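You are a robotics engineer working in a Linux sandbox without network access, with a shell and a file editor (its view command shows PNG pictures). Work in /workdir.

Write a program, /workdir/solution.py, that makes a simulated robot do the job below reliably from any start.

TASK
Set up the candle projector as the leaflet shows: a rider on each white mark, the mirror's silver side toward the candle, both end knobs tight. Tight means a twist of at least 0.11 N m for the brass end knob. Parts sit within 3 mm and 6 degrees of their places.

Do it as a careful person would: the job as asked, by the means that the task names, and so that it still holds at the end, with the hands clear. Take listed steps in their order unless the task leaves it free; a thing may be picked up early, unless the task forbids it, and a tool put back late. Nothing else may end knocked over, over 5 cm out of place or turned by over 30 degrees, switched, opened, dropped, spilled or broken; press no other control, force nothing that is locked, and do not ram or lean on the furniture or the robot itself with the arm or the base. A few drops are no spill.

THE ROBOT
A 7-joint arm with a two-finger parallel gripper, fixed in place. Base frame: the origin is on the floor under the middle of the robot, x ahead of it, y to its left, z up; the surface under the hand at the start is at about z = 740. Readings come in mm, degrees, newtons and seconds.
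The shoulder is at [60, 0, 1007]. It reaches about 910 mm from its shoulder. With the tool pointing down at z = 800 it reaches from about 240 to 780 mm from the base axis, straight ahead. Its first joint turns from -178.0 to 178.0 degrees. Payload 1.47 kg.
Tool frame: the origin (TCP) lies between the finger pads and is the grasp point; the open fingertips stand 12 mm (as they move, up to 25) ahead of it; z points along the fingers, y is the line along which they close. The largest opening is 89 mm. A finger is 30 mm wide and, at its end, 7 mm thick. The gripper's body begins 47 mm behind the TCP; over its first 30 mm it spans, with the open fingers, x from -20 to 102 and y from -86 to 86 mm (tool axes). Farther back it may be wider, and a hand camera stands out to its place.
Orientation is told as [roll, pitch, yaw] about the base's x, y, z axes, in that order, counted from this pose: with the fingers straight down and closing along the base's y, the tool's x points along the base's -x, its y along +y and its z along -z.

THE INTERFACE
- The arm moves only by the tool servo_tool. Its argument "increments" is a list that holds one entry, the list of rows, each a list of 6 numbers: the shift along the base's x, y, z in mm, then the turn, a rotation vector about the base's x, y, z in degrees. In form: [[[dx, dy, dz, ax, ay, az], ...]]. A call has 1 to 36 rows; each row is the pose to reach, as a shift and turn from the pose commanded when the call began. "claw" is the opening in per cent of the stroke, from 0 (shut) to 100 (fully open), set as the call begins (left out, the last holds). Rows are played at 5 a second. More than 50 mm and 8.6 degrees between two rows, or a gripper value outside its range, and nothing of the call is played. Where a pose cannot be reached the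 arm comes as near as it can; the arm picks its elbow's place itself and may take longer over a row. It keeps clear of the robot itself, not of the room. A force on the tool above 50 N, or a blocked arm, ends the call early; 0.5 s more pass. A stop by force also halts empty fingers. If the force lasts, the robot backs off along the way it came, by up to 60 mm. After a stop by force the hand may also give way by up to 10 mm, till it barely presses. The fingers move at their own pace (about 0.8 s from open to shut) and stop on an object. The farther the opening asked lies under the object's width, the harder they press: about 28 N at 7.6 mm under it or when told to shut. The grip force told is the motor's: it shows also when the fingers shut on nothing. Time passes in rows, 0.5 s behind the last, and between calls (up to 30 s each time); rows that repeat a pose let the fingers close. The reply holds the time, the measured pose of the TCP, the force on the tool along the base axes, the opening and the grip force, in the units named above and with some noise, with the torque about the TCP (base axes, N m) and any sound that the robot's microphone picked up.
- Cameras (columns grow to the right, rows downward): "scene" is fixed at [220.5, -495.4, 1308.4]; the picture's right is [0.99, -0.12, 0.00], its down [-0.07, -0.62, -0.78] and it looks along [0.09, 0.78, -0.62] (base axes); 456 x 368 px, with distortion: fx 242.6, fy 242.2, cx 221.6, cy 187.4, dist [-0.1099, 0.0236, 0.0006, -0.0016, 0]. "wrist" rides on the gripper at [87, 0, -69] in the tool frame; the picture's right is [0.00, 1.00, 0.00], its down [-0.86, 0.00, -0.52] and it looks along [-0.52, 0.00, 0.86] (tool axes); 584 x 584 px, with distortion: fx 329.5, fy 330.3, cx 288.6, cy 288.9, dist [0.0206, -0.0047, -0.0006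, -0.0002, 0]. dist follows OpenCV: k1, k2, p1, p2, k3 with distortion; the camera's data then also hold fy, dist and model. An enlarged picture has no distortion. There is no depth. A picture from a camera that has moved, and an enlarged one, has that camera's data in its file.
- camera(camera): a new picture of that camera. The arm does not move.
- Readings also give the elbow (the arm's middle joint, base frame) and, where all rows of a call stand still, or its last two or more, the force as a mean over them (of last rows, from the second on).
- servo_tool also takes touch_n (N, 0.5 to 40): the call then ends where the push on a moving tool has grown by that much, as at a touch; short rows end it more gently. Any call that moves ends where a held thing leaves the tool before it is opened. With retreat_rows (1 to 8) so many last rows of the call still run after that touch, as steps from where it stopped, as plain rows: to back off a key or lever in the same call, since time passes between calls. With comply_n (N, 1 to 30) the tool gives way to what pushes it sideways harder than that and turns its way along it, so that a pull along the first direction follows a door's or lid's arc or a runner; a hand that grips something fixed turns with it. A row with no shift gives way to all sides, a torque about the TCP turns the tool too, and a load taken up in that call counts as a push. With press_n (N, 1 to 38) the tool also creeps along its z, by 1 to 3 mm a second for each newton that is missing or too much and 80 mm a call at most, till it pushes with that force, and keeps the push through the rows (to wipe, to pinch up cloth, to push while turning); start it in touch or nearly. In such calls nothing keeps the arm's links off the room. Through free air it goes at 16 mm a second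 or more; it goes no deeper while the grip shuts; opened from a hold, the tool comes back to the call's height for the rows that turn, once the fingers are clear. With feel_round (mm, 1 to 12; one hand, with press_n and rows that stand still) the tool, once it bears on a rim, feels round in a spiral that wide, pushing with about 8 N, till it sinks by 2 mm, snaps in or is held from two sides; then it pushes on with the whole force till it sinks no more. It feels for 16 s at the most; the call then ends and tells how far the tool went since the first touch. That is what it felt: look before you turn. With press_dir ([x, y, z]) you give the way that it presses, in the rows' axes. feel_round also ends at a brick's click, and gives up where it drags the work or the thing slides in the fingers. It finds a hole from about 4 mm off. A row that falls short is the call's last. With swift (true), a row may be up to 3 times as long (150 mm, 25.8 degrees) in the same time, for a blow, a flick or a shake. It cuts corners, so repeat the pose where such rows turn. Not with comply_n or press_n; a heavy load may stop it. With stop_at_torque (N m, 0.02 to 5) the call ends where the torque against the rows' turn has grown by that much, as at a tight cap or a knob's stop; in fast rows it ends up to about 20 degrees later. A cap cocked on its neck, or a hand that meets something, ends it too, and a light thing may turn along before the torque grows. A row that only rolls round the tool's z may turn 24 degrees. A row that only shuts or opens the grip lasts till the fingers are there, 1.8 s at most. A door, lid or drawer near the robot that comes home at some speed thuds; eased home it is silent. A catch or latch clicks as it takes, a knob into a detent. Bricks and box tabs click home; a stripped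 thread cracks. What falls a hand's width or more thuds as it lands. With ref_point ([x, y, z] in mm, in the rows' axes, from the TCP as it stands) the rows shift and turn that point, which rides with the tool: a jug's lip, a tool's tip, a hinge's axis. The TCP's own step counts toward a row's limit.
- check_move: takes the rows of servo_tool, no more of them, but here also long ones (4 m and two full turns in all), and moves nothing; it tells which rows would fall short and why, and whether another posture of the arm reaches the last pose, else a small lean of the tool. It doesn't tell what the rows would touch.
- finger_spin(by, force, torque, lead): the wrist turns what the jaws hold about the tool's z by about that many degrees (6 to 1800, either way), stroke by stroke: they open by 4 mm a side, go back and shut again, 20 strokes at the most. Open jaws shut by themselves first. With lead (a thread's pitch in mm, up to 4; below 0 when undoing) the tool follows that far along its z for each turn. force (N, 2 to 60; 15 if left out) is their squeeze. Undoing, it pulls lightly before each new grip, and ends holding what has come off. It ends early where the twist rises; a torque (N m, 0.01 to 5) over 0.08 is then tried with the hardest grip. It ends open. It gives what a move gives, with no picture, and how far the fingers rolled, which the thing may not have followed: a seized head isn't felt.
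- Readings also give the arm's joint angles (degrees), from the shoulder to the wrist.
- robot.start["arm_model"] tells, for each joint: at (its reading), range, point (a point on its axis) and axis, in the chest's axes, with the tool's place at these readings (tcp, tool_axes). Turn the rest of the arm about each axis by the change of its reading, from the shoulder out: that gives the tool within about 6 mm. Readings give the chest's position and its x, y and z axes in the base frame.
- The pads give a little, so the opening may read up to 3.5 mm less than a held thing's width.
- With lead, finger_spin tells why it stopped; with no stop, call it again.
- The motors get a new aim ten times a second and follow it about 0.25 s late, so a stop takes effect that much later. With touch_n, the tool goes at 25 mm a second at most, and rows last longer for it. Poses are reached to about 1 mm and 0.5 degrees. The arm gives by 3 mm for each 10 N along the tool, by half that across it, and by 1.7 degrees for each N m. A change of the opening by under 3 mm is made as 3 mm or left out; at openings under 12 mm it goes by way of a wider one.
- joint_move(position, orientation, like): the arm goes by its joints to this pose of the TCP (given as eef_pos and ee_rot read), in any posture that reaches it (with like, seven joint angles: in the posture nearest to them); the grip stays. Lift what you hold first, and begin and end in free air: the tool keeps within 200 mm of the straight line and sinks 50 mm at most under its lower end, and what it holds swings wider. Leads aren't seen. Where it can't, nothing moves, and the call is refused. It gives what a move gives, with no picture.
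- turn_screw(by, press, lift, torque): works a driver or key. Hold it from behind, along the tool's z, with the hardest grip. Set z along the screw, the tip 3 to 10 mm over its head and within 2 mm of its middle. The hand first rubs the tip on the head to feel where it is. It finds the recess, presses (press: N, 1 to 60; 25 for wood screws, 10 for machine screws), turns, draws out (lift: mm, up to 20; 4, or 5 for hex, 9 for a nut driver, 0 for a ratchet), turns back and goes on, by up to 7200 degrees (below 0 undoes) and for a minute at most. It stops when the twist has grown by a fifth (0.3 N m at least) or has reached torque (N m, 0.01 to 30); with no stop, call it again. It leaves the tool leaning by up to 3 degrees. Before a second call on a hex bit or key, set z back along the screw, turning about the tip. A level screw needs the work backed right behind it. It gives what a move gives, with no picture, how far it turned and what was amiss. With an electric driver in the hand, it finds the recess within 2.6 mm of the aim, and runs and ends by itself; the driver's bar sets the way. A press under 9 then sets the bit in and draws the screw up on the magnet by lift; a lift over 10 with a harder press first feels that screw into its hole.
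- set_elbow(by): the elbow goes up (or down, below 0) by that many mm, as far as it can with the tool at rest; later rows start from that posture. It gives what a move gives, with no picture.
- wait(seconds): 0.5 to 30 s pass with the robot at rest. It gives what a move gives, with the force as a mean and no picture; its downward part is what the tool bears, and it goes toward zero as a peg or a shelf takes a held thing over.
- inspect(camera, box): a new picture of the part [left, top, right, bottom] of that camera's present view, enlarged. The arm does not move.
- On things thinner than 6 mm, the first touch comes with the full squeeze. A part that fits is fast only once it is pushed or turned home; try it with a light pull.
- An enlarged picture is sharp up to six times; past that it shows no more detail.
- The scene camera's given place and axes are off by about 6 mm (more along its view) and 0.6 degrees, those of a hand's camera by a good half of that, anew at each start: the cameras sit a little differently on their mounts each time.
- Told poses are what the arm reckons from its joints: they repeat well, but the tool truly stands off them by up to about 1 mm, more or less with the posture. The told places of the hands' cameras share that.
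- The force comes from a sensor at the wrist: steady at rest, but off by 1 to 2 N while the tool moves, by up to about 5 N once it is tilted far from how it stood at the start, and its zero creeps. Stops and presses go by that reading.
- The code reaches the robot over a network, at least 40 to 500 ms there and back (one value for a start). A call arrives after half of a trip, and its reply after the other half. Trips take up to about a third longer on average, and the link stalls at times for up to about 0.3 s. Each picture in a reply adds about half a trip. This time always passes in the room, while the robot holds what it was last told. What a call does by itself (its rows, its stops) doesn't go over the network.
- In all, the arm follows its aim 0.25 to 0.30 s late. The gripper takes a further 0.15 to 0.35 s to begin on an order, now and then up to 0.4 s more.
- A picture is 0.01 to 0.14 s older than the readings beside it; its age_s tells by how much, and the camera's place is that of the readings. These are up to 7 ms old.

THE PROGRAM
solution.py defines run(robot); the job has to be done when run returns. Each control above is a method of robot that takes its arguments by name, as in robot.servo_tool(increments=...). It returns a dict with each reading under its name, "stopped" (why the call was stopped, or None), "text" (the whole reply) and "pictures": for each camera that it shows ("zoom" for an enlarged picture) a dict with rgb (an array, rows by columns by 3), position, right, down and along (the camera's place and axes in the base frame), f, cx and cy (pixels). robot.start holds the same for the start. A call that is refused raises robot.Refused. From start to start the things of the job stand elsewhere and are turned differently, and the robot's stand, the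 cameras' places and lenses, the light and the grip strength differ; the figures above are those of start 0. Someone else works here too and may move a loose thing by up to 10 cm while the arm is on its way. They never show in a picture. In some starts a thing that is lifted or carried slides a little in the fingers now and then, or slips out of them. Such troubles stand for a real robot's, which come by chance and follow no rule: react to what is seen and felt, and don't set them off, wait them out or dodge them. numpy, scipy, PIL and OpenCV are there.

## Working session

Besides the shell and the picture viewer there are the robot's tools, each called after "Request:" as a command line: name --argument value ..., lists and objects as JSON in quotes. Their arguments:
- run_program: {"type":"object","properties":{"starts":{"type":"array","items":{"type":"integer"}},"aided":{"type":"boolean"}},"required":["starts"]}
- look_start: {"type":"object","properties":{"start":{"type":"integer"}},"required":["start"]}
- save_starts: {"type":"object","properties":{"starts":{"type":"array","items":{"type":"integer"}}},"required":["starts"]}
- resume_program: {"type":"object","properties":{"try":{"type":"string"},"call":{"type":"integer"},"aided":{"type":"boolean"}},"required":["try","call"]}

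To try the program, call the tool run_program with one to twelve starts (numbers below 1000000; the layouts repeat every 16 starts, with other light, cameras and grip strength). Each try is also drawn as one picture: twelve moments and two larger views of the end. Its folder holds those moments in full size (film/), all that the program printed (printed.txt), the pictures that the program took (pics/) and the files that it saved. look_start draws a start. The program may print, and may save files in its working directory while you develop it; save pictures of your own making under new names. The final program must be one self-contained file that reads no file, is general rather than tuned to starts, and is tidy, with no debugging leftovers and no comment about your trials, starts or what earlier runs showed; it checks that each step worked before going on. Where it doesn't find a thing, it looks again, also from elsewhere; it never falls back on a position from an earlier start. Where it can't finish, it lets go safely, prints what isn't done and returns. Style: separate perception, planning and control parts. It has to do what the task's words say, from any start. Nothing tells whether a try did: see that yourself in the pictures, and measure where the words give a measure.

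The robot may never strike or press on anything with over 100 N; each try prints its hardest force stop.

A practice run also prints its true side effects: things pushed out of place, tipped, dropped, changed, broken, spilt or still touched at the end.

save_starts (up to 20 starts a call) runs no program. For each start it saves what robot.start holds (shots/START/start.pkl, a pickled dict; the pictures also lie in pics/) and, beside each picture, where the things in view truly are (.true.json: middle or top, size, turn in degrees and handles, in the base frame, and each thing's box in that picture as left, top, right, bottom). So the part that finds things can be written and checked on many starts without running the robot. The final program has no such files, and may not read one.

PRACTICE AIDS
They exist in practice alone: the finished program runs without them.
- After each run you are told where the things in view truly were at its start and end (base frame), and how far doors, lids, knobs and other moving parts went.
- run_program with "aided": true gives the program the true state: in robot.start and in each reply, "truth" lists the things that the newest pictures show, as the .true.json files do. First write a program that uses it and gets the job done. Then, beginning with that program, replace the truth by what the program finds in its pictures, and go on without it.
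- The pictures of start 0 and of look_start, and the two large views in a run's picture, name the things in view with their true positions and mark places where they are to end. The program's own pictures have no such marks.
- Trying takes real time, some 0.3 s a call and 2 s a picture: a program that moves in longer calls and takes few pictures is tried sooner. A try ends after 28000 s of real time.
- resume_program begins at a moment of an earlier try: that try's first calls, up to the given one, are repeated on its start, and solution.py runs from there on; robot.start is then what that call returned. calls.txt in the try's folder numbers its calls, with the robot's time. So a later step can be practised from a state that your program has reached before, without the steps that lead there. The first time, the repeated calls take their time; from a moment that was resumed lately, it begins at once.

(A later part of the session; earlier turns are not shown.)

```bash
cd /workdir; cat src/f_job.py
```

```text
# ======================================================================================
# The job
# ======================================================================================

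class Survey:
    """Finds the rail, the trays and the parts, and finds again what is lost."""

    def __init__(self, robot, hand, scene):
        self.robot, self.hand, self.scene = robot, hand, scene

    @property
    def outward(self):
        return bearing(self.scene.bench[:3, 0])

    def glimpses(self):
        """Views in which to look for the rail: the fixed camera's first, then the hand's from all round."""
        picture = self.robot.start['pictures']['scene']
        yield View(picture, camera_pose(picture))
        ahead = bearing(self.hand.arm.pose[:3, 3])
        for side in ahead + np.array([0, -25, 25, -50, 50]):
            yield self.hand.look(rot(Z * side) @ (620, 0, self.scene.table), 440, side + 180, 0)
            picture = self.robot.camera(camera='scene')['pictures']['scene']
            yield View(picture, camera_pose(picture))

    def find_rail(self):
        """Gives a view of the whole rail from above."""
        scene = self.scene
        for glimpse in self.glimpses():
            scene.rail = spot_rail(glimpse, scene.table)
            for side in (0, 180) if scene.rail is not None else ():
                view = self.hand.look(apply(scene.rail, RAIL_TOP * Z), 330, self.outward + side, 20)
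                rail = spot_rail(view, scene.table, scene.rail[:3, 3], 300)
                if rail is not None:
                    scene.rail = rail
                    return view
            scene.rail = None
        raise Trouble('the rail is not to be seen')

    def sweep(self, heading=None):
        return [self.hand.look(apply(self.scene.bench, (depth, along, TRAY_TOP)), 300, heading)
                for depth, way in ((-90, 1), (-270, -1)) for along in steps(450, 225) * way]

    def explore(self):
        """Calibrates the hand's camera on the rail's marks and finds the trays; gives views of the whole bench."""
        scene, wide, close = self.scene, [self.find_rail()], []
        nearest = apply(scene.rail, (np.clip(apply(inv(scene.rail), scene.shoulder)[0], -100, 100), 0, RAIL_TOP))
        for side, tilt in ((90, 30), (90, 0), (90, -20), (-90, -20), (-90, 0), (-90, 30)):
            close.append(self.hand.look(nearest, 220, self.outward + side, tilt))
            scene.mount, scene.rail = calibrate(wide + close, scene.mount, scene.rail, 14 if len(close) < 5 else 4)
        for heading in (None, self.outward + 90, self.outward - 90):
            wide += self.sweep(heading)
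            scene.mount, scene.rail = calibrate(wide + close, scene.mount, scene.rail, 3)
            scene.table, scene.white = scene.rail[2, 3], white_of(wide + close, scene.rail)
            for view in wide:
                view.white = scene.white
            scene.trays = spot_trays(wide, scene)
            if len(scene.trays) == len(TRAYS):
                break
        if not scene.trays:
            raise Trouble('the trays are not to be seen')
        return wide

    def take_stock(self, views):
        scene, search = self.scene, Search(self.scene, views)
        for kind, count in KIT.items():
            parts = [Part(kind) for _ in range(count)]
            scene.parts += parts
            rests = kind.rests[:2 if kind in (HOLDER, CANDLE) else 1]
            search.find(parts, islice(search.resting(kind, rests, scene.region()), count + 24))

    def circle(self, point, distance):
        """Views of a place on the bench from above and slantwise from four sides."""
        spot = np.array([*point[:2], self.scene.table + TRAY_TOP])
        return [self.hand.look(spot, distance, self.outward + side, tilt)
                for side, tilt in ((90, 16), (50, -15), (140, -15), (-140, -15), (-50, -15))]

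    def pick_out(self, part, views, region, tries):
        """Gives the part its likeliest pose in the region, if any; tells whether that is beyond doubt."""
        search, kind, part.pose = Search(self.scene, views), part.kind, None
        sure = search.find([part], chain(islice(search.resting(kind, kind.rests, region), tries),
                                         islice(search.askew(kind, region), tries)))
        part.sure = part.pose is not None
        note_seek(self, part, views, sure)
        return sure

    def seek(self, part):
        """Looks for a lost part: round its trace, then all over the bench, and at last closely at what may be it."""
        scene, trace = self.scene, part.trace
        if trace is not None and self.pick_out(part, self.circle(trace, 280), scene.region(trace, 150), 4):
            return
        for everywhere in (False, True):
            if everywhere and part.pose is None:
                self.pick_out(part, self.sweep(self.outward + 90), scene.region(), 8)
            if part.pose is not None:
                self.pick_out(part, self.circle(part.middle, 220), scene.region(part.middle, 40), 2)
            if part.pose is not None:
                return
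        part.trace = None

    def check_rail(self):
        """Measures the rail anew at both of its ends."""
        scene = self.scene
        recover_rail(scene, self.hand.look(apply(scene.rail, RAIL_TOP * Z), 330, self.outward, 20))
        for x in (-STUD_X, STUD_X):
            self.hand.face(apply(scene.rail, (x, 0, RAIL_TOP)), 200, self.outward + 180, 0)
            locate_rail(scene, self.hand.camera.close(apply(scene.rail, grid((x - 30, x + 30), (-55, 55), (0,)))))

    def check_column(self, seats):
        """Measures the parts of seats that stand on one another; gives the support for each.
        The camera is set a little toward the black foot, so that it has the mirror's silver side before it."""
        scene, supports = self.scene, np.zeros(len(seats))
        boxes = sum((seat.kind.shape.bulk.at(seat.part.pose) for seat in seats), Boxes())
        across = apply(scene.bench, -X) - scene.bench[:3, 3]
        for slant, tilt in ((0.8, -10), (-0.8, -10), (0.3, 10)):
            self.hand.face(boxes.corners().mean(0), 200, bearing(across + slant * scene.rail[:3, 0]), tilt)
            view = self.hand.camera.close(boxes.corners(), 25)
            locate_rail(scene, view)
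            for k in np.nonzero(supports < 0.75)[0]:
                slack = (0.3, 0.3, 3, 1, 1, 4) if seats[k].thread else (3, 3, 1, 1, 1, 4)
                supports[k] = max(supports[k], locate_resting(scene, seats[k].part, view, slack, max(supports[k] + 0.1, 0.5)))
            if supports.min() >= 0.75:
                break
        return supports


class Job:
    """Fills the leaflet's seats in their order, and goes back to any whose part does not sit right."""
    TABLE = 740.0
    PATIENCE = 12

    def __init__(self, robot):
        arm, kinematics = Arm(robot), Kinematics(robot.start)
        mount = inv(arm.pose) @ camera_pose(robot.start['pictures']['wrist'])
        self.scene = Scene(self.TABLE, mount, kinematics.shoulder)
        self.planner = Planner(kinematics, self.scene)
        self.hand = Hand(arm, Camera(robot, arm, self.scene), self.planner, self.scene)
        self.survey = Survey(robot, self.hand, self.scene)
        self.seats = seats_of_leaflet()

    def column(self, seat):
        """The filled seats that stand on the same place of the rail as this one, from the bottom up."""
        return [other for other in self.seats if other.filled and other.base is seat.base]

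    def choose(self, seat):
        """The next part to move for the seat's sake, and the way to move it."""
        scene = self.scene
        goal, loose = scene.goal(seat), [p for p in scene.parts if p.kind is seat.kind and not p.fitted]
        for part in loose:
            if part.pose is None and (part.trace is not None or all(p.pose is None for p in loose)):
                self.survey.seek(part)
        known = [part for part in loose if part.pose is not None]
        for part in sorted(known, key=lambda p: (len(p.shunned), p.pose[2, 2] > 0.9, norm(p.middle - goal[:3, 3]))):
            if other := scene.in_the_way(part, part.pose) or scene.in_the_way(part, goal):
                while upper := scene.in_the_way(other, other.pose):
                    other = upper
                return other, self.planner.clearing(other)
            if plan := self.planner.transfer(part, goal):
                return part, plan
        for part in known:
            if other := scene.beside(part):
                return other, self.planner.clearing(other)
            part.lose(part.middle)
        raise Trouble(f'no {seat.kind.name} can be {"taken" if known else "found"}')

    def fill(self, seat):
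        part, plan = self.choose(seat)
        report('plan', part.kind.name, part.middle, 'tilt', angle_between((plan.source @ plan.grasp)[:3, 2], -Z), 'w', plan.width, 'stopover' if plan.stopover is not None else '')
        self.hand.take(part, plan)
        if plan.stopover is not None:
            return self.hand.set_down(plan.stopover)
        self.hand.insert(seat)
        seat.part, part.fitted = part, True
        support = self.hand.examine(part, (3, 3, 1, 1, 1, 4))
        if support < 0.75:
            support = self.survey.check_column([seat])[0]
        self.judge(seat, support, 1.3 if seat.kind is RIDER else 2.4)

    def screw(self, seat):
        knob, seated = seat.part, self.scene.goal(seat)
        self.hand.tighten(knob, *self.planner.twisting(knob, seated), max(self.scene.misfit(seat)[0][2], 0))
        knob.pose, seat.tight = seated, True
        self.review(seat)

    def judge(self, seat, support, tolerance):
        """Empties the seat, and those above it, if its part is gone or does not sit right."""
        shift, turn = self.scene.misfit(seat)
        height = shift[2] - seat.thread * (not seat.tight)
        report('placed', seat.name, support, shift, turn)
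        if support >= 0.5 and norm(shift[:2]) < tolerance and abs(height) < 2.5 and norm(turn) < 5:
            return
        if seat.tight:
            seat.tight = False
            raise Trouble(f'{seat.name} is not down on the rail')
        if support < 0.5:
            seat.part.lose(seat.part.middle)
        column = self.column(seat)
        for upper in column[column.index(seat):]:
            upper.part.fitted, upper.part = False, None
        raise Trouble(f'{seat.name} does not sit right')

    def review(self, seat):
        column = self.column(seat)
        for filled, support in zip(column, self.survey.check_column(column) if column else ()):
            self.judge(filled, support, 2.5)

    def next_seat(self):
        return next((seat for seat in self.seats if not seat.done and seat.attempts < self.PATIENCE
                     and (seat.under is None or seat.under.done)), None)

    def attempt(self, seat):
        seat.attempts += 1
        if self.hand.load:
            self.hand.set_down()
        if seat.attempts % 3 == 0:
            self.survey.check_rail()
            self.review(seat)
        if not seat.filled:
            self.fill(seat)
        if seat.filled and seat.thread:
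            self.screw(seat)

    def assemble(self):
        while seat := self.next_seat():
            report('==', seat.name)
            attempted(self.attempt, seat)
            dump_scene(self, f'scene{_N[0]}.pkl')

    def inspect(self):
        """Goes over the whole rail once more."""
        if self.hand.load:
            attempted(self.hand.set_down)
        attempted(self.survey.check_rail)
        for seat in self.seats:
            if seat.under is None and not self.hand.load:
                attempted(self.review, seat)

    def perform(self):
        self.survey.take_stock(self.survey.explore())
        dump_scene(self, f'scene{_N[0]}.pkl'); report('survey', [p.kind.name for p in self.scene.parts if p.pose is None], untwist(self.scene.rail))
        while self.next_seat():
            self.assemble()
            self.inspect()

    def withdraw(self):
        """Leaves the hand empty, open and well above the trays."""
        if self.hand.load:
            self.hand.set_down()
        if self.scene.rail is not None:
            self.hand.face(apply(self.scene.bench, -170 * X), 330)


def attempted(step, *arguments):
    try:
        step(*arguments)
    except Trouble as trouble:
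        report('TROUBLE', trouble)


def run(robot):
    job = Job(robot)
    attempted(job.perform)
    attempted(job.withdraw)
    left = [seat.name for seat in job.seats if not seat.done]
    print('Not done: ' + ', '.join(left) + '.' if left else 'The projector is set up.')
```

```bash
cd /workdir; cat src/e_control.py
```

```text
# ======================================================================================
# Control
# ======================================================================================

class Arm:
    """Moves the arm and the fingers, and keeps their last readings. aim is the pose last commanded."""
    MOST_ROWS = 36

    def __init__(self, robot):
        self.robot = robot
        self.note(robot.start)
        self.aim = self.pose

    def note(self, reply):
        R = Rotation.from_euler('xyz', reply['ee_rot'], degrees=True).as_matrix()
        self.pose = pose(reply['eef_pos'], R @ TOOL_DOWN)
        self.joints = np.array(reply['joint angles'])
        self.opening = reply['grip_width']
        self.force = np.array(reply.get('mean force', reply['wrist_force']))
        self.torque = np.array(reply['wrist_torque'])
        self.stopped = bool(reply['stopped']) or 'out of reach' in reply['text']

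    def rest(self, seconds=0.5):
        self.note(self.robot.wait(seconds=seconds))

    def play(self, poses, opening=None, **options):
        """Runs through the poses; tells whether it got to the last one without being stopped."""
        if opening is not None:
            options['claw'] = float(np.clip(100 * opening / HAND_STROKE, 0, 100))
        for first in range(0, len(poses), self.MOST_ROWS):
            chunk = np.array(poses[first:first + self.MOST_ROWS])
            try:
                self.note(self.robot.servo_tool(increments=[difference(self.aim, chunk).tolist()], **options))
            except self.robot.Refused as refusal:
                raise Trouble('a move was refused') from refusal
            self.aim = self.pose if self.stopped else chunk[-1]
            if self.stopped:
                return False
        return True

    def move(self, target, step=40.0, **options):
        return self.play(line(self.aim, target, step), **options)

    def settle(self, target, **options):
        """A slow move through free air that makes up for an aim that has crept off the true pose."""
        for _ in range(3):
            if not self.move(target, 8, **options):
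                return False
            miss = difference(self.pose, target)
            report('      settle', miss) if norm(miss[:3]) > .8 or norm(miss[3:]) > .6 else 0
            if norm(miss[:3]) < 0.8 and norm(miss[3:]) < 0.8:
                break
            self.aim = self.pose
        return True

    def grip(self, opening):
        self.play([self.aim] * 2, opening)

    def take_posture(self, target, joints):
        angles = Rotation.from_matrix(target[:3, :3] @ TOOL_DOWN).as_euler('xyz', degrees=True)
        try:
            self.note(self.robot.joint_move(position=target[:3, 3].tolist(), orientation=angles.tolist(),
                                            like=np.asarray(joints).tolist()))
        except self.robot.Refused:
            return False
        self.aim = self.pose if self.stopped else target
        return not self.stopped

    def twist_about(self, point):
        """The torque on the tool about the upright axis through the point, in N m."""
        return self.torque[2] + np.cross(self.pose[:3, 3] - point, self.force)[2] / 1000


class Camera:
    """Takes pictures with the hand's camera."""

    def __init__(self, robot, arm, scene):
        self.robot, self.arm, self.scene = robot, arm, scene

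    def view(self, picture):
        return View(picture, self.arm.pose @ self.scene.mount, self.arm.pose, self.arm.opening, self.scene.white)

    def wide(self):
        self.arm.rest()
        return self.view(self.robot.camera(camera='wrist')['pictures']['wrist'])

    def close(self, points, margin=10.0):
        """An enlarged picture of the points."""
        self.arm.rest()
        whole = self.view(self.robot.start['pictures']['wrist'])
        pixels = np.clip(whole.project(points), 0, whole.size)
        low, high = pixels.min(0), pixels.max(0)
        half = np.clip((high - low).max() / 2 + margin * whole.focus[0] / norm(points - whole.eye).mean(),
                       50, whole.size.min() / 2)
        middle = np.clip((low + high) / 2, half, whole.size - half)
        box = [int(edge) for edge in (*middle - half, *middle + half)]
        return self.view(self.robot.inspect(camera='wrist', box=box)['pictures']['zoom'])


@dataclass
class Load:
    """A part in the hand, its pose in the tool's frame, and its width between the fingers."""
    part: Part
    held: np.ndarray
    width: float

    @property
    def bulk(self):
        return self.part.kind.shape.bulk.at(self.held)


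class Hand:
    """What the hand can do: look, take, carry, insert, set down and tighten. A step that fails raises Trouble."""
    PECKS = ((0, 0), (0, 0), (1, 0), (-1, 0), (2, 0), (-2, 0), (0, 1), (0, -1), (3, 0), (-3, 0),
             (1.4, 1), (-1.4, -1), (1.4, -1), (-1.4, 1))
    TIGHT = 0.17

    def __init__(self, arm, camera, planner, scene):
        self.arm, self.camera, self.planner, self.scene = arm, camera, planner, scene
        self.load = None

    def travel(self, goal, opening=HAND_STROKE):
        """Takes the empty hand to the goal, feeling its way wherever it is below the ceiling."""
        arm, body = self.arm, hand_boxes(HAND_STROKE)
        above = raised(body, goal, self.scene.ceiling(goal[:3, 3]))
        leap = self.planner.leap(arm.aim, arm.joints, above, body)
        if leap and abs(leap[2] - arm.joints).max() > 12:
            if norm(difference(arm.aim, leap[0])) < 1 or arm.move(leap[0]):
                arm.take_posture(leap[1], leap[2])
        if not arm.play(self.planner.route(arm.aim, arm.joints, above, body), opening):
            raise Trouble('the arm did not get where it was sent')
        if above[2, 3] > goal[2, 3] + 1 and not arm.move(goal, 5, touch_n=6):
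            raise Trouble('the hand met something on its way down')

    def face(self, point, distance, heading=None, tilt=16.0):
        self.travel(self.planner.vantage(self.arm.joints, point, distance, heading, tilt))

    def look(self, *vantage):
        self.face(*vantage)
        return self.camera.wide()

    def examine(self, part, *slack):
        view = self.camera.close(part.kind.shape.bulk.at(part.pose).corners())
        return locate_resting(self.scene, part, view, *slack)

    def approach(self, part, plan):
        """Brings the open fingers round the part, after a close look at it."""
        arm, part.pose = self.arm, plan.source
        part.shunned.append(part.pose @ plan.grasp)
        self.travel(backed_off(part.pose @ plan.grasp), plan.width + FINGER_ROOM)
        support = self.examine(part)
        sure, part.sure = part.sure, False
        if support < (0.5 if sure else 0.75):
            part.lose(part.middle)
            raise Trouble(f'the {part.kind.name} is not where it was')
        if norm(difference(plan.source, part.pose)[3:]) > 45:
            raise Trouble(f'the {part.kind.name} lies the other way round')
        tool = part.pose @ plan.grasp
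        if not (arm.settle(backed_off(tool, 30), touch_n=4) and arm.move(tool, 3, touch_n=3)):
            arm.move(backed_off(tool), 10)
            raise Trouble(f'the fingers met something near the {part.kind.name}')
        part.shunned.pop()

    def take(self, part, plan):
        arm = self.arm
        self.approach(part, plan)
        arm.grip(0)
        if not self.spans(plan.width):
            part.shunned.append(arm.aim)
            part.lose(part.middle)
            self.let_go(plan.width)
            raise Trouble(f'the fingers did not close on the {part.kind.name}')
        held = inv(plan.grasp)
        held[:3, 3] = (inv(arm.pose) @ part.pose)[:3, 3] * (1, 0, 1) + held[:3, 3] * Y
        self.load, tool, source = Load(part, held, plan.width), arm.aim, part.pose
        part.lose(part.middle)
        lifted = arm.move(shifted(tool, 30 * Z), 5, touch_n=10)
        if not lifted:
            arm.rest(1.0)
            self.check()
            arm.move(tool, 5, touch_n=3)
            self.release(source)
            part.shunned.append(tool)
            raise Trouble(f'the {part.kind.name} is caught on something')
        self.gauge(self.camera.close(self.load.bulk.at(arm.pose).corners()))

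    def spans(self, width):
        return -4.5 < self.arm.opening - width < 2.5

    def check(self, arrived=True):
        """Makes sure that the part is still in the hand and that the last move came to its end."""
        part = self.load.part
        part.trace = apply(self.arm.pose @ self.load.held, part.kind.shape.middle)
        if not arrived:
            self.arm.rest(1.0)
        if not self.spans(self.load.width):
            self.load = None
            raise Trouble(f'the {part.kind.name} slipped out of the fingers')
        if not arrived:
            raise Trouble(f'the arm was stopped while it held the {part.kind.name}')

    def gauge(self, view):
        self.check()
        held, support = locate_held(self.load.part.kind, self.load.held, view)
        if support > 0.45:
            self.load.held = held

    def carry(self, goal):
        """Carries the part to a pose; goal is the part's."""
        arm, tool = self.arm, goal @ inv(self.load.held)
        self.check(arm.play(self.planner.route(arm.aim, arm.joints, tool, hand_boxes(self.load.width) + self.load.bulk)))

    def align(self, seat):
        """Measures the part in the hand and the seat below it in one picture."""
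        scene, arm, load = self.scene, self.arm, self.load
        around = apply(scene.goal(seat), grid((-30, 30), (-30, 30), (seat.depth,)))
        view = self.camera.close(np.vstack([load.bulk.at(arm.pose).corners(), around]), 6)
        self.gauge(view)
        carried = load.bulk.at(arm.pose)
        if seat.under is None:
            return locate_rail(scene, view, carried)
        under = seat.under.part
        blockers = scene.solids(under).near(under.middle, 200) + carried
        T, support = fit(under.kind.shape, under.pose, [view], (2, 2, 0.4, 0.5, 0.5, 2), 2.5, blockers)
        if support > 0.5:
            under.pose = T
        return support

    def insert(self, seat):
        """Lowers the part into its seat, trying round about where it comes to stand on the rim."""
        scene, arm, load = self.scene, self.arm, self.load
        cost, goal = self.planner.leaving(load.part, load.held, load.width, scene.goal(seat))
        if np.isinf(cost):
            raise Trouble(f'the {seat.kind.name} cannot be set in as it is held')
        variant = inv(scene.goal(seat)) @ goal

        def tool_at(height, aside=np.zeros(3)):
            return shifted(scene.goal(seat) @ variant, height * Z + aside) @ inv(load.held)

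        self.carry(shifted(goal, (seat.depth + 25) * Z))
        if self.align(seat) < 0.5:
            raise Trouble(f'the place for the {seat.kind.name} is not where it was')
        sight = bearing((tool_at(0) @ scene.mount)[:3, 3] - goal[:3, 3])
        for peck in self.PECKS:
            aside = rot(Z * sight) @ (*peck, 0)
            self.check(arm.settle(tool_at(seat.depth + 6)))
            self.align(seat)
            self.check(arm.settle(tool_at(seat.depth + 3, aside)))
            for push, share in ((4, 0.2), (8, 0.5)):
                arm.move(tool_at(seat.thread - 8, aside), 1.5, touch_n=push)
                self.check()
                proud = arm.pose[2, 3] - tool_at(seat.thread)[2, 3]
                report('insert', seat.name, peck, push, proud, difference(arm.pose, tool_at(proud + seat.thread)), arm.force)
                if proud < share * (seat.depth - seat.thread):
                    return self.release(shifted(scene.goal(seat) @ variant, seat.thread * Z))
                if proud + seat.thread > seat.depth - 1:
                    break
            self.check(arm.move(shifted(arm.aim, (seat.depth + 4 - proud - seat.thread) * Z), 4))
        raise Trouble(f'the {seat.kind.name} does not go in')

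    def set_down(self, rest=None):
        """Leaves the part in the given resting pose if it can, else as the planner sees fit."""
        arm, load = self.arm, self.load
        cost, rest = (np.inf, None) if rest is None else self.planner.leaving(load.part, load.held, load.width, rest)
        if np.isinf(cost):
            rest = self.planner.parking(load.part, load.held, load.width)
        self.carry(shifted(rest, 25 * Z))
        self.gauge(self.camera.close(load.bulk.at(arm.pose).corners()))
        if arm.settle(shifted(rest, 6 * Z) @ inv(load.held), touch_n=4):
            arm.move(shifted(rest, -8 * Z) @ inv(load.held), 1.5, touch_n=3)
        self.check()
        self.release(rest)

    def release(self, T):
        load, self.load = self.load, None
        load.part.pose = T
        self.let_go(load.width)

    def let_go(self, width):
        self.arm.grip(width + FINGER_ROOM)
        self.arm.move(backed_off(self.arm.aim), 10)

    def tighten(self, knob, plan, swing, travel):
        """Screws a knob down by up to so many mm, stroke by stroke, until it takes a firm twist."""
        self.approach(knob, plan)
        arm, axis, middle, total = self.arm, knob.middle, self.arm.aim, 0.0

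        def at(angle, press=0.0):
            return shifted(turned_about(middle, axis, Z * angle), -(min(total / 360, travel) + press) * Z)

        def angle():
            return difference(middle, arm.aim)[5]

        try:
            while total < 360 * (travel + 2.5):
                back = [at(a) for a in np.linspace(angle(), swing, int(swing / 7.5) + 1)[1:]]
                if not arm.play([arm.aim] * 4 + back + back[-1:] * 2, plan.width + FINGER_ROOM, swift=True):
                    raise Trouble('the hand was stopped on its way round the knob')
                slack = arm.twist_about(axis)
                stroke = [at(a, 0.7) for a in steps(swing, 7.5)[-2::-1]]
                firm = not arm.play([arm.aim] * 5 + stroke, 0, stop_at_torque=0.12)
                if not self.spans(plan.width):
                    raise Trouble('the fingers did not close on the knob')
                twists = [arm.twist_about(axis) - slack]
                while firm and angle() > -swing and (len(twists) < 4 or max(twists[-3:]) > 0.05):
                    arm.play([at(angle() - 3)] * 3)
                    twists.append(arm.twist_about(axis) - slack)
                    if twists[-1] > self.TIGHT:
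                        report('tight', total + swing - angle(), np.round(twists, 2))
                        return
                total += max(swing - angle(), 10)
                report('   stroke', total, np.round(twists, 2), arm.force, arm.joints.round()) if firm or total % 450 < 90 else 0
            raise Trouble('the knob does not get tight')
        finally:
            self.let_go(plan.width)
```

```bash
cd /workdir; grep -vE "settle|insert the red" runs/030_start50/log.txt | sed -n '/== the red objective/,$p' | grep -vE "fit (red objective|slotted holder) " | cut -c1-200 | tail -80; echo; sed -n '/== the red objective/,$p' runs/030_start50/log.txt | head -30 | cut -c1-200; grep -n "red objective" runs/030_start50/log.txt | tail -12
```

```text
[1132 1874s] plan red objective [332.24 423.97 768.06] tilt 40.01 w 50 
[1236 1988s] TROUBLE the red objective does not go in
[1236 1988s] == the red objective
[1243 1999s] plan red objective [358.47 405.65 797.93] tilt 30.0 w 50 
[1249 2005s] TROUBLE the red objective is not where it was
[1249 2005s] == the red objective
[1258 2029s]    fit rail 0.89 [-0.01 -0.18 -0.05  0.   -0.   -0.06] 
[1262 2038s]    fit rail 0.89 [-0.05  0.22 -0.07  0.    0.    0.04] 
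[1266 2042s]    fit rail 0.81 [-0.6  -0.37  0.04 -0.    0.    0.01] 
[1266 2042s]    fit rider 0.99 [-0.   -0.02  0.08 -0.03 -0.06 -0.08] 
[1266 2042s] placed the rider on mark 5 0.99 [-0.54  0.27 -0.87] [ 1.1  -0.14 -0.46]
[1266 2042s] placed the slotted holder on mark 5 0.97 [0.51 0.48 0.81] [-1.05  0.22  0.17]
[1286 2068s] seek red objective 5 True [336. 422. 768.] [-1.  0.  0.]
[1286 2068s] plan red objective [335.69 422.01 767.82] tilt 39.88 w 50 
[1401 2192s] TROUBLE the red objective does not go in
[1401 2192s] == the red objective
[1409 2204s] plan red objective [358.47 405.65 797.93] tilt 30.0 w 50 
[1415 2210s] TROUBLE the red objective is not where it was
[1415 2210s] == the red objective
[1436 2238s] seek red objective 5 True [363. 402. 798.] [-0. -0.  1.]
[1436 2238s] plan red objective [363.17 402.14 798.41] tilt 29.95 w 50 
[1459 2276s] placed the red objective 1.0 [-0.42 -0.06 -0.24] [-0.   -0.04 -0.32]
[1459 2276s] == the white screen
[1459 2276s] plan white screen [502.19 322.66 784.72] tilt 20.0 w 6 
[1464 2288s]    fit white screen 0.80 [-0.06 -0.02  0.04 -0.01  0.   -0.35] x8
[1471 2299s]    fit white screen 1.00 [-0.2   0.16 -0.04 -0.01 -0.65  0.05] 
[1474 2304s]    fit white screen 0.94 [ 0.41  0.05  0.29 -0.01  0.66 -0.02] 
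[1479 2308s]    fit white screen 0.97 [ 0.08  0.02  0.36  0.    0.36 -0.02] 
[1483 2313s] insert the white screen (0, 0) 4 9.79 [ 0.51  0.46  0.    0.36 -0.61  0.11] [0.4 0.7 0.7]
[1484 2315s] insert the white screen (0, 0) 8 9.79 [ 0.71  0.06  0.    0.15 -0.54  0.08] [1.  0.6 0.6]
[1488 2318s]    fit white screen 0.92 [-1.06  0.04  3.84 -0.05  1.69 -0.01] x3
[1491 2323s] insert the white screen (0, 0) 4 4.55 [ 0.62  0.7   0.    0.08 -0.02 -0.35] [1.4 1.2 0. ]
[1492 2325s] insert the white screen (0, 0) 8 5.15 [ 0.42 -0.5   0.    0.13  0.33  0.15] [1.2 0.9 0.8]
[1496 2329s]    fit white screen 0.88 [ 0.38  0.75  0.07 -0.15 -0.09  0.05] x8
[1496 2329s] placed the white screen 0.88 [ 0.25 -0.8   0.07] [0.05 0.17 0.05]
[1504 2350s]    fit rail 0.90 [-0.34 -0.54 -0.04  0.   -0.   -0.01] 
[1509 2359s]    fit rail 0.76 [-0.16 -0.25 -0.03  0.    0.   -0.05] 
[1513 2365s]    fit rail 0.97 [-0.02 -0.2  -0.03  0.01 -0.    0.04] 
[1513 2365s]    fit end knob 0.97 [ 0.   -0.    0.16  0.06 -0.01 -0.  ] 
[1513 2365s] placed the knob at the red foot 0.97 [-0.07  0.03  0.3 ] [-0.12 -0.16  0.  ]
[1518 2370s]    fit rail 0.67 [-0.2   0.35 -0.05  0.    0.    0.01] 
[1518 2370s]    fit end knob 0.99 [-0.12  0.24 -0.08 -0.24 -0.15  0.  ] 
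[1518 2370s] placed the knob at the black foot 0.99 [0.   0.03 0.35] [ 0.01 -0.06  0.  ]
[1522 2376s]    fit rail 0.78 [-0.02 -0.11  0.    0.    0.    0.05] 
[1522 2376s]    fit rider 0.93 [ 0.81 -0.47  0.1  -0.69  0.37 -0.52] 
[1522 2376s]    fit mirror 0.94 [ 0.13 -0.55  0.13 -0.03 -0.15  0.19] 
[1522 2376s] placed the rider on mark 1 0.93 [-0.64 -0.42 -0.65] [ 0.46  0.02 -0.32]
[1522 2376s] placed the slotted holder on mark 1 0.92 [-0.03  0.03  0.03] [-0.73  0.1   0.6 ]
[1522 2376s] placed the mirror 0.94 [-0.37 -0.19  0.28] [ 0.02 -0.34 -0.3 ]
[1525 2380s]    fit rail 0.61 [-0.4  -0.08  0.01  0.    0.    0.01] 
[1525 2380s]    fit rider 0.92 [ 0.56  0.22  0.18 -0.55  0.47 -0.18] 
[1525 2380s]    fit candle holder 0.91 [-0.47 -0.11  0.32 -0.04 -0.01  0.  ] 
[1525 2380s]    fit candle 1.00 [-0.36 -0.01 -0.16  0.05 -0.04  0.  ] 
[1525 2380s] placed the rider on mark 2 0.92 [ 0.45  0.5  -0.52] [ 0.84 -0.22 -0.22]
[1525 2380s] placed the candle holder on mark 2 0.91 [0.62 0.66 0.78] [-0.71  0.19  0.  ]
[1525 2380s] placed the candle 1.0 [ 0.05 -0.39 -0.73] [-0.09  0.03  0.  ]
[1528 2383s]    fit rail 0.69 [ 0.07  0.39  0.03  0.    0.   -0.09] 
[1528 2383s]    fit rider 0.97 [ 0.17  0.2   0.18 -0.57  0.53 -0.26] 
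[1528 2383s]    fit green condenser 0.91 [0.02 0.   0.06 0.05 0.04 0.12] 
[1528 2383s] placed the rider on mark 3 0.97 [-0.99 -0.23 -0.55] [ 0.83 -0.2  -0.37]
[1528 2383s] placed the slotted holder on mark 3 0.92 [-0.22  0.35  0.15] [-0.65  0.14  0.01]
[1528 2383s] placed the green condenser 0.91 [-0.25  0.39  0.08] [ 0.08 -0.08  0.02]
[1531 2386s]    fit rail 0.43 [-0.19 -0.01  0.01 -0.    0.   -0.  ] 
[1531 2386s]    fit rider 0.86 [ 0.15  0.52  0.14 -0.57  0.53 -0.22] x8
[1531 2386s]    fit arrow slide 0.90 [-0.2  -0.24  0.02  0.21  0.33  0.16] 
[1531 2386s] placed the rider on mark 4 0.86 [ 0.18 -0.44 -0.44] [ 0.82 -0.27 -0.42]
[1531 2386s] placed the slotted holder on mark 4 0.82 [0.13 0.27 0.2 ] [-0.7   0.11  0.04]
[1531 2386s] placed the arrow slide 0.9 [-0.08 -0.2  -0.16] [ 0.06 -0.2   0.34]
[1535 2390s]    fit rail 0.61 [ 0.18 -0.06  0.02  0.    0.    0.04] 
[1535 2390s]    fit rider 0.97 [-0.04 -0.08  0.03 -0.04 -0.03  0.06] 
[1535 2390s] placed the rider on mark 5 0.97 [-0.57  0.36 -0.85] [ 1.11 -0.09 -0.4 ]
[1535 2390s] placed the slotted holder on mark 5 0.84 [0.27 1.09 0.71] [-0.94  0.12 -0.02]
[1535 2390s] placed the red objective 0.94 [-0.16 -0.01 -0.12] [ 0.14 -0.21 -0.21]
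[1539 2395s]    fit rail 0.74 [-0.07 -0.1  -0.01  0.01  0.    0.07] 
[1539 2395s]    fit rider 0.98 [ 0.88  0.91  0.41 -0.68  0.39  0.07] 
[1539 2395s]    fit white screen 0.95 [-0.37 -1.32  0.16 -0.05 -0.6   0.07] x2
[1539 2395s] placed the rider on mark 6 0.98 [ 0.16 -0.85 -1.11] [ 0.87  0.13 -0.33]
[1539 2395s] placed the slotted holder on mark 6 0.9 [ 0.16 -0.04  0.25] [-0.85 -0.21  0.24]
[1539 2395s] placed the white screen 0.95 [ 0.24 -0.74  0.44] [-0.14  0.54  0.13]
[1541 2398s] cpu 208.21 mem 241

[651 1276s] == the red objective
[651 1276s] plan red objective [445.62 379.49 780.55] tilt 39.86 w 50 
[657 1290s]    fit red objective 1.00 [-0.5  -0.4   0.05 -0.04 -0.06 -0.23] 
[658 1292s]       settle [-0.42  0.41 -0.65  0.08  0.01  0.07]
[659 1293s]       settle [ 0.38 -0.49  0.65  0.03  0.07  0.  ]
[660 1294s]       settle [-0.52  0.21 -0.65  0.03  0.07  0.  ]
[665 1302s]    fit red objective 1.00 [ 0.06  0.07 -0.45  0.08 -0.37 -0.03] 
[669 1314s]    fit red objective 1.00 [-0.03  0.01 -0.29  0.   -0.41  0.  ] 
[669 1314s]    fit slotted holder 0.76 [ 0.04 -0.02  0.01  0.    0.    0.44] 
[672 1316s]    fit red objective 1.00 [-0.19  0.01 -0.1   0.   -0.33  0.  ] 
[672 1316s]    fit slotted holder 0.54 [-0.36  0.43  0.   -0.01 -0.01 -0.4 ] 
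[673 1318s]       settle [ 0.59 -0.44  0.69  0.02  0.26 -0.18]
[675 1320s] insert the red objective (0, 0) 4 12.81 [-0.31  0.06  0.    0.02  0.26 -0.18] [2.9 0.9 0.7]
[679 1323s]    fit red objective 0.98 [-0.16  0.01 -0.12  0.01 -0.35 -0.01] 
[679 1323s]    fit slotted holder 0.58 [-0.13 -0.08  0.01  0.   -0.    0.08] 
[680 1324s]       settle [-0.52  0.95  0.58  0.13 -0.61  0.49]
[681 1325s]       settle [ 0.58 -0.75 -0.42 -0.02  0.1  -0.08]
[683 1327s] insert the red objective (0, 0) 4 12.52 [-0.42 -0.15  0.   -0.02  0.1  -0.08] [3.2 1.1 0.7]
[687 1330s]    fit red objective 1.00 [-0.21  0.03 -0.04  0.02 -0.29 -0.  ] 
[687 1330s]    fit slotted holder 0.56 [ 0.01 -0.13  0.    0.    0.   -0.1 ] 
[689 1333s] insert the red objective (1, 0) 4 12.43 [ 0.99 -0.85  0.   -0.1  -0.12 -0.16] [3.4 1.1 1.2]
[693 1336s]    fit red objective 1.00 [-0.07  0.01 -0.16 -0.02 -0.28  0.02] 
[693 1336s]    fit slotted holder 0.57 [ 0.01  0.16  0.   -0.    0.    0.01] 
[695 1338s] insert the red objective (-1, 0) 4 12.53 [-0.75  0.66  0.    0.15  0.04  0.31] [3.  0.8 0.9]
[699 1341s]    fit red objective 1.00 [-0.09  0.02 -0.09  0.01 -0.23 -0.  ] 
[699 1341s]    fit slotted holder 0.72 [ 0.03  0.1   0.01 -0.    0.    0.09] 
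[701 1344s] insert the red objective (2, 0) 4 12.55 [ 1.22 -1.1   0.    0.18  0.18 -0.15] [3.2 0.9 0.6]
[705 1347s]    fit red objective 1.00 [-0.14  0.01 -0.03  0.01 -0.21 -0.  ] 
[705 1347s]    fit slotted holder 0.72 [ 0.09  0.2  -0.   -0.    0.    0.  ] 
[707 1350s] insert the red objective (-2, 0) 4 12.4 [-1.15  1.14  0.   -0.02 -0.04 -0.05] [3.5 0.8 1.1]
623:[1415 2210s] == the red objective
624:[1436 2238s] seek red objective 5 True [363. 402. 798.] [-0. -0.  1.]
625:[1436 2238s] plan red objective [363.17 402.14 798.41] tilt 29.95 w 50 
626:[1441 2249s]    fit red objective 0.98 [ 0.22  0.18 -0.02 -0.01 -0.01 -0.43] 
627:[1447 2259s]    fit red objective 0.98 [-0.26  0.08  0.89 -0.04 -0.04 -0.07] 
628:[1450 2264s]    fit red objective 0.92 [-0.57  0.2   2.26 -0.04 -0.25 -0.07] x2
630:[1453 2267s]    fit red objective 0.99 [-0.23 -0.07  0.24 -0.    0.09  0.02] 
632:[1455 2271s] insert the red objective (0, 0) 4 0.88 [-0.2   0.33  0.   -0.16 -0.18  0.16] [3.  1.7 1. ]
633:[1459 2276s]    fit red objective 1.00 [ 0.35 -0.25 -0.24  0.03  0.03 -0.32] 
634:[1459 2276s] placed the red objective 1.0 [-0.42 -0.06 -0.24] [-0.   -0.04 -0.32]
697:[1535 2390s]    fit red objective 0.94 [ 0.47 -0.14  0.05 -0.01  0.37 -0.05] 
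700:[1535 2390s] placed the red objective 0.94 [-0.16 -0.01 -0.12] [ 0.14 -0.21 -0.21]
```

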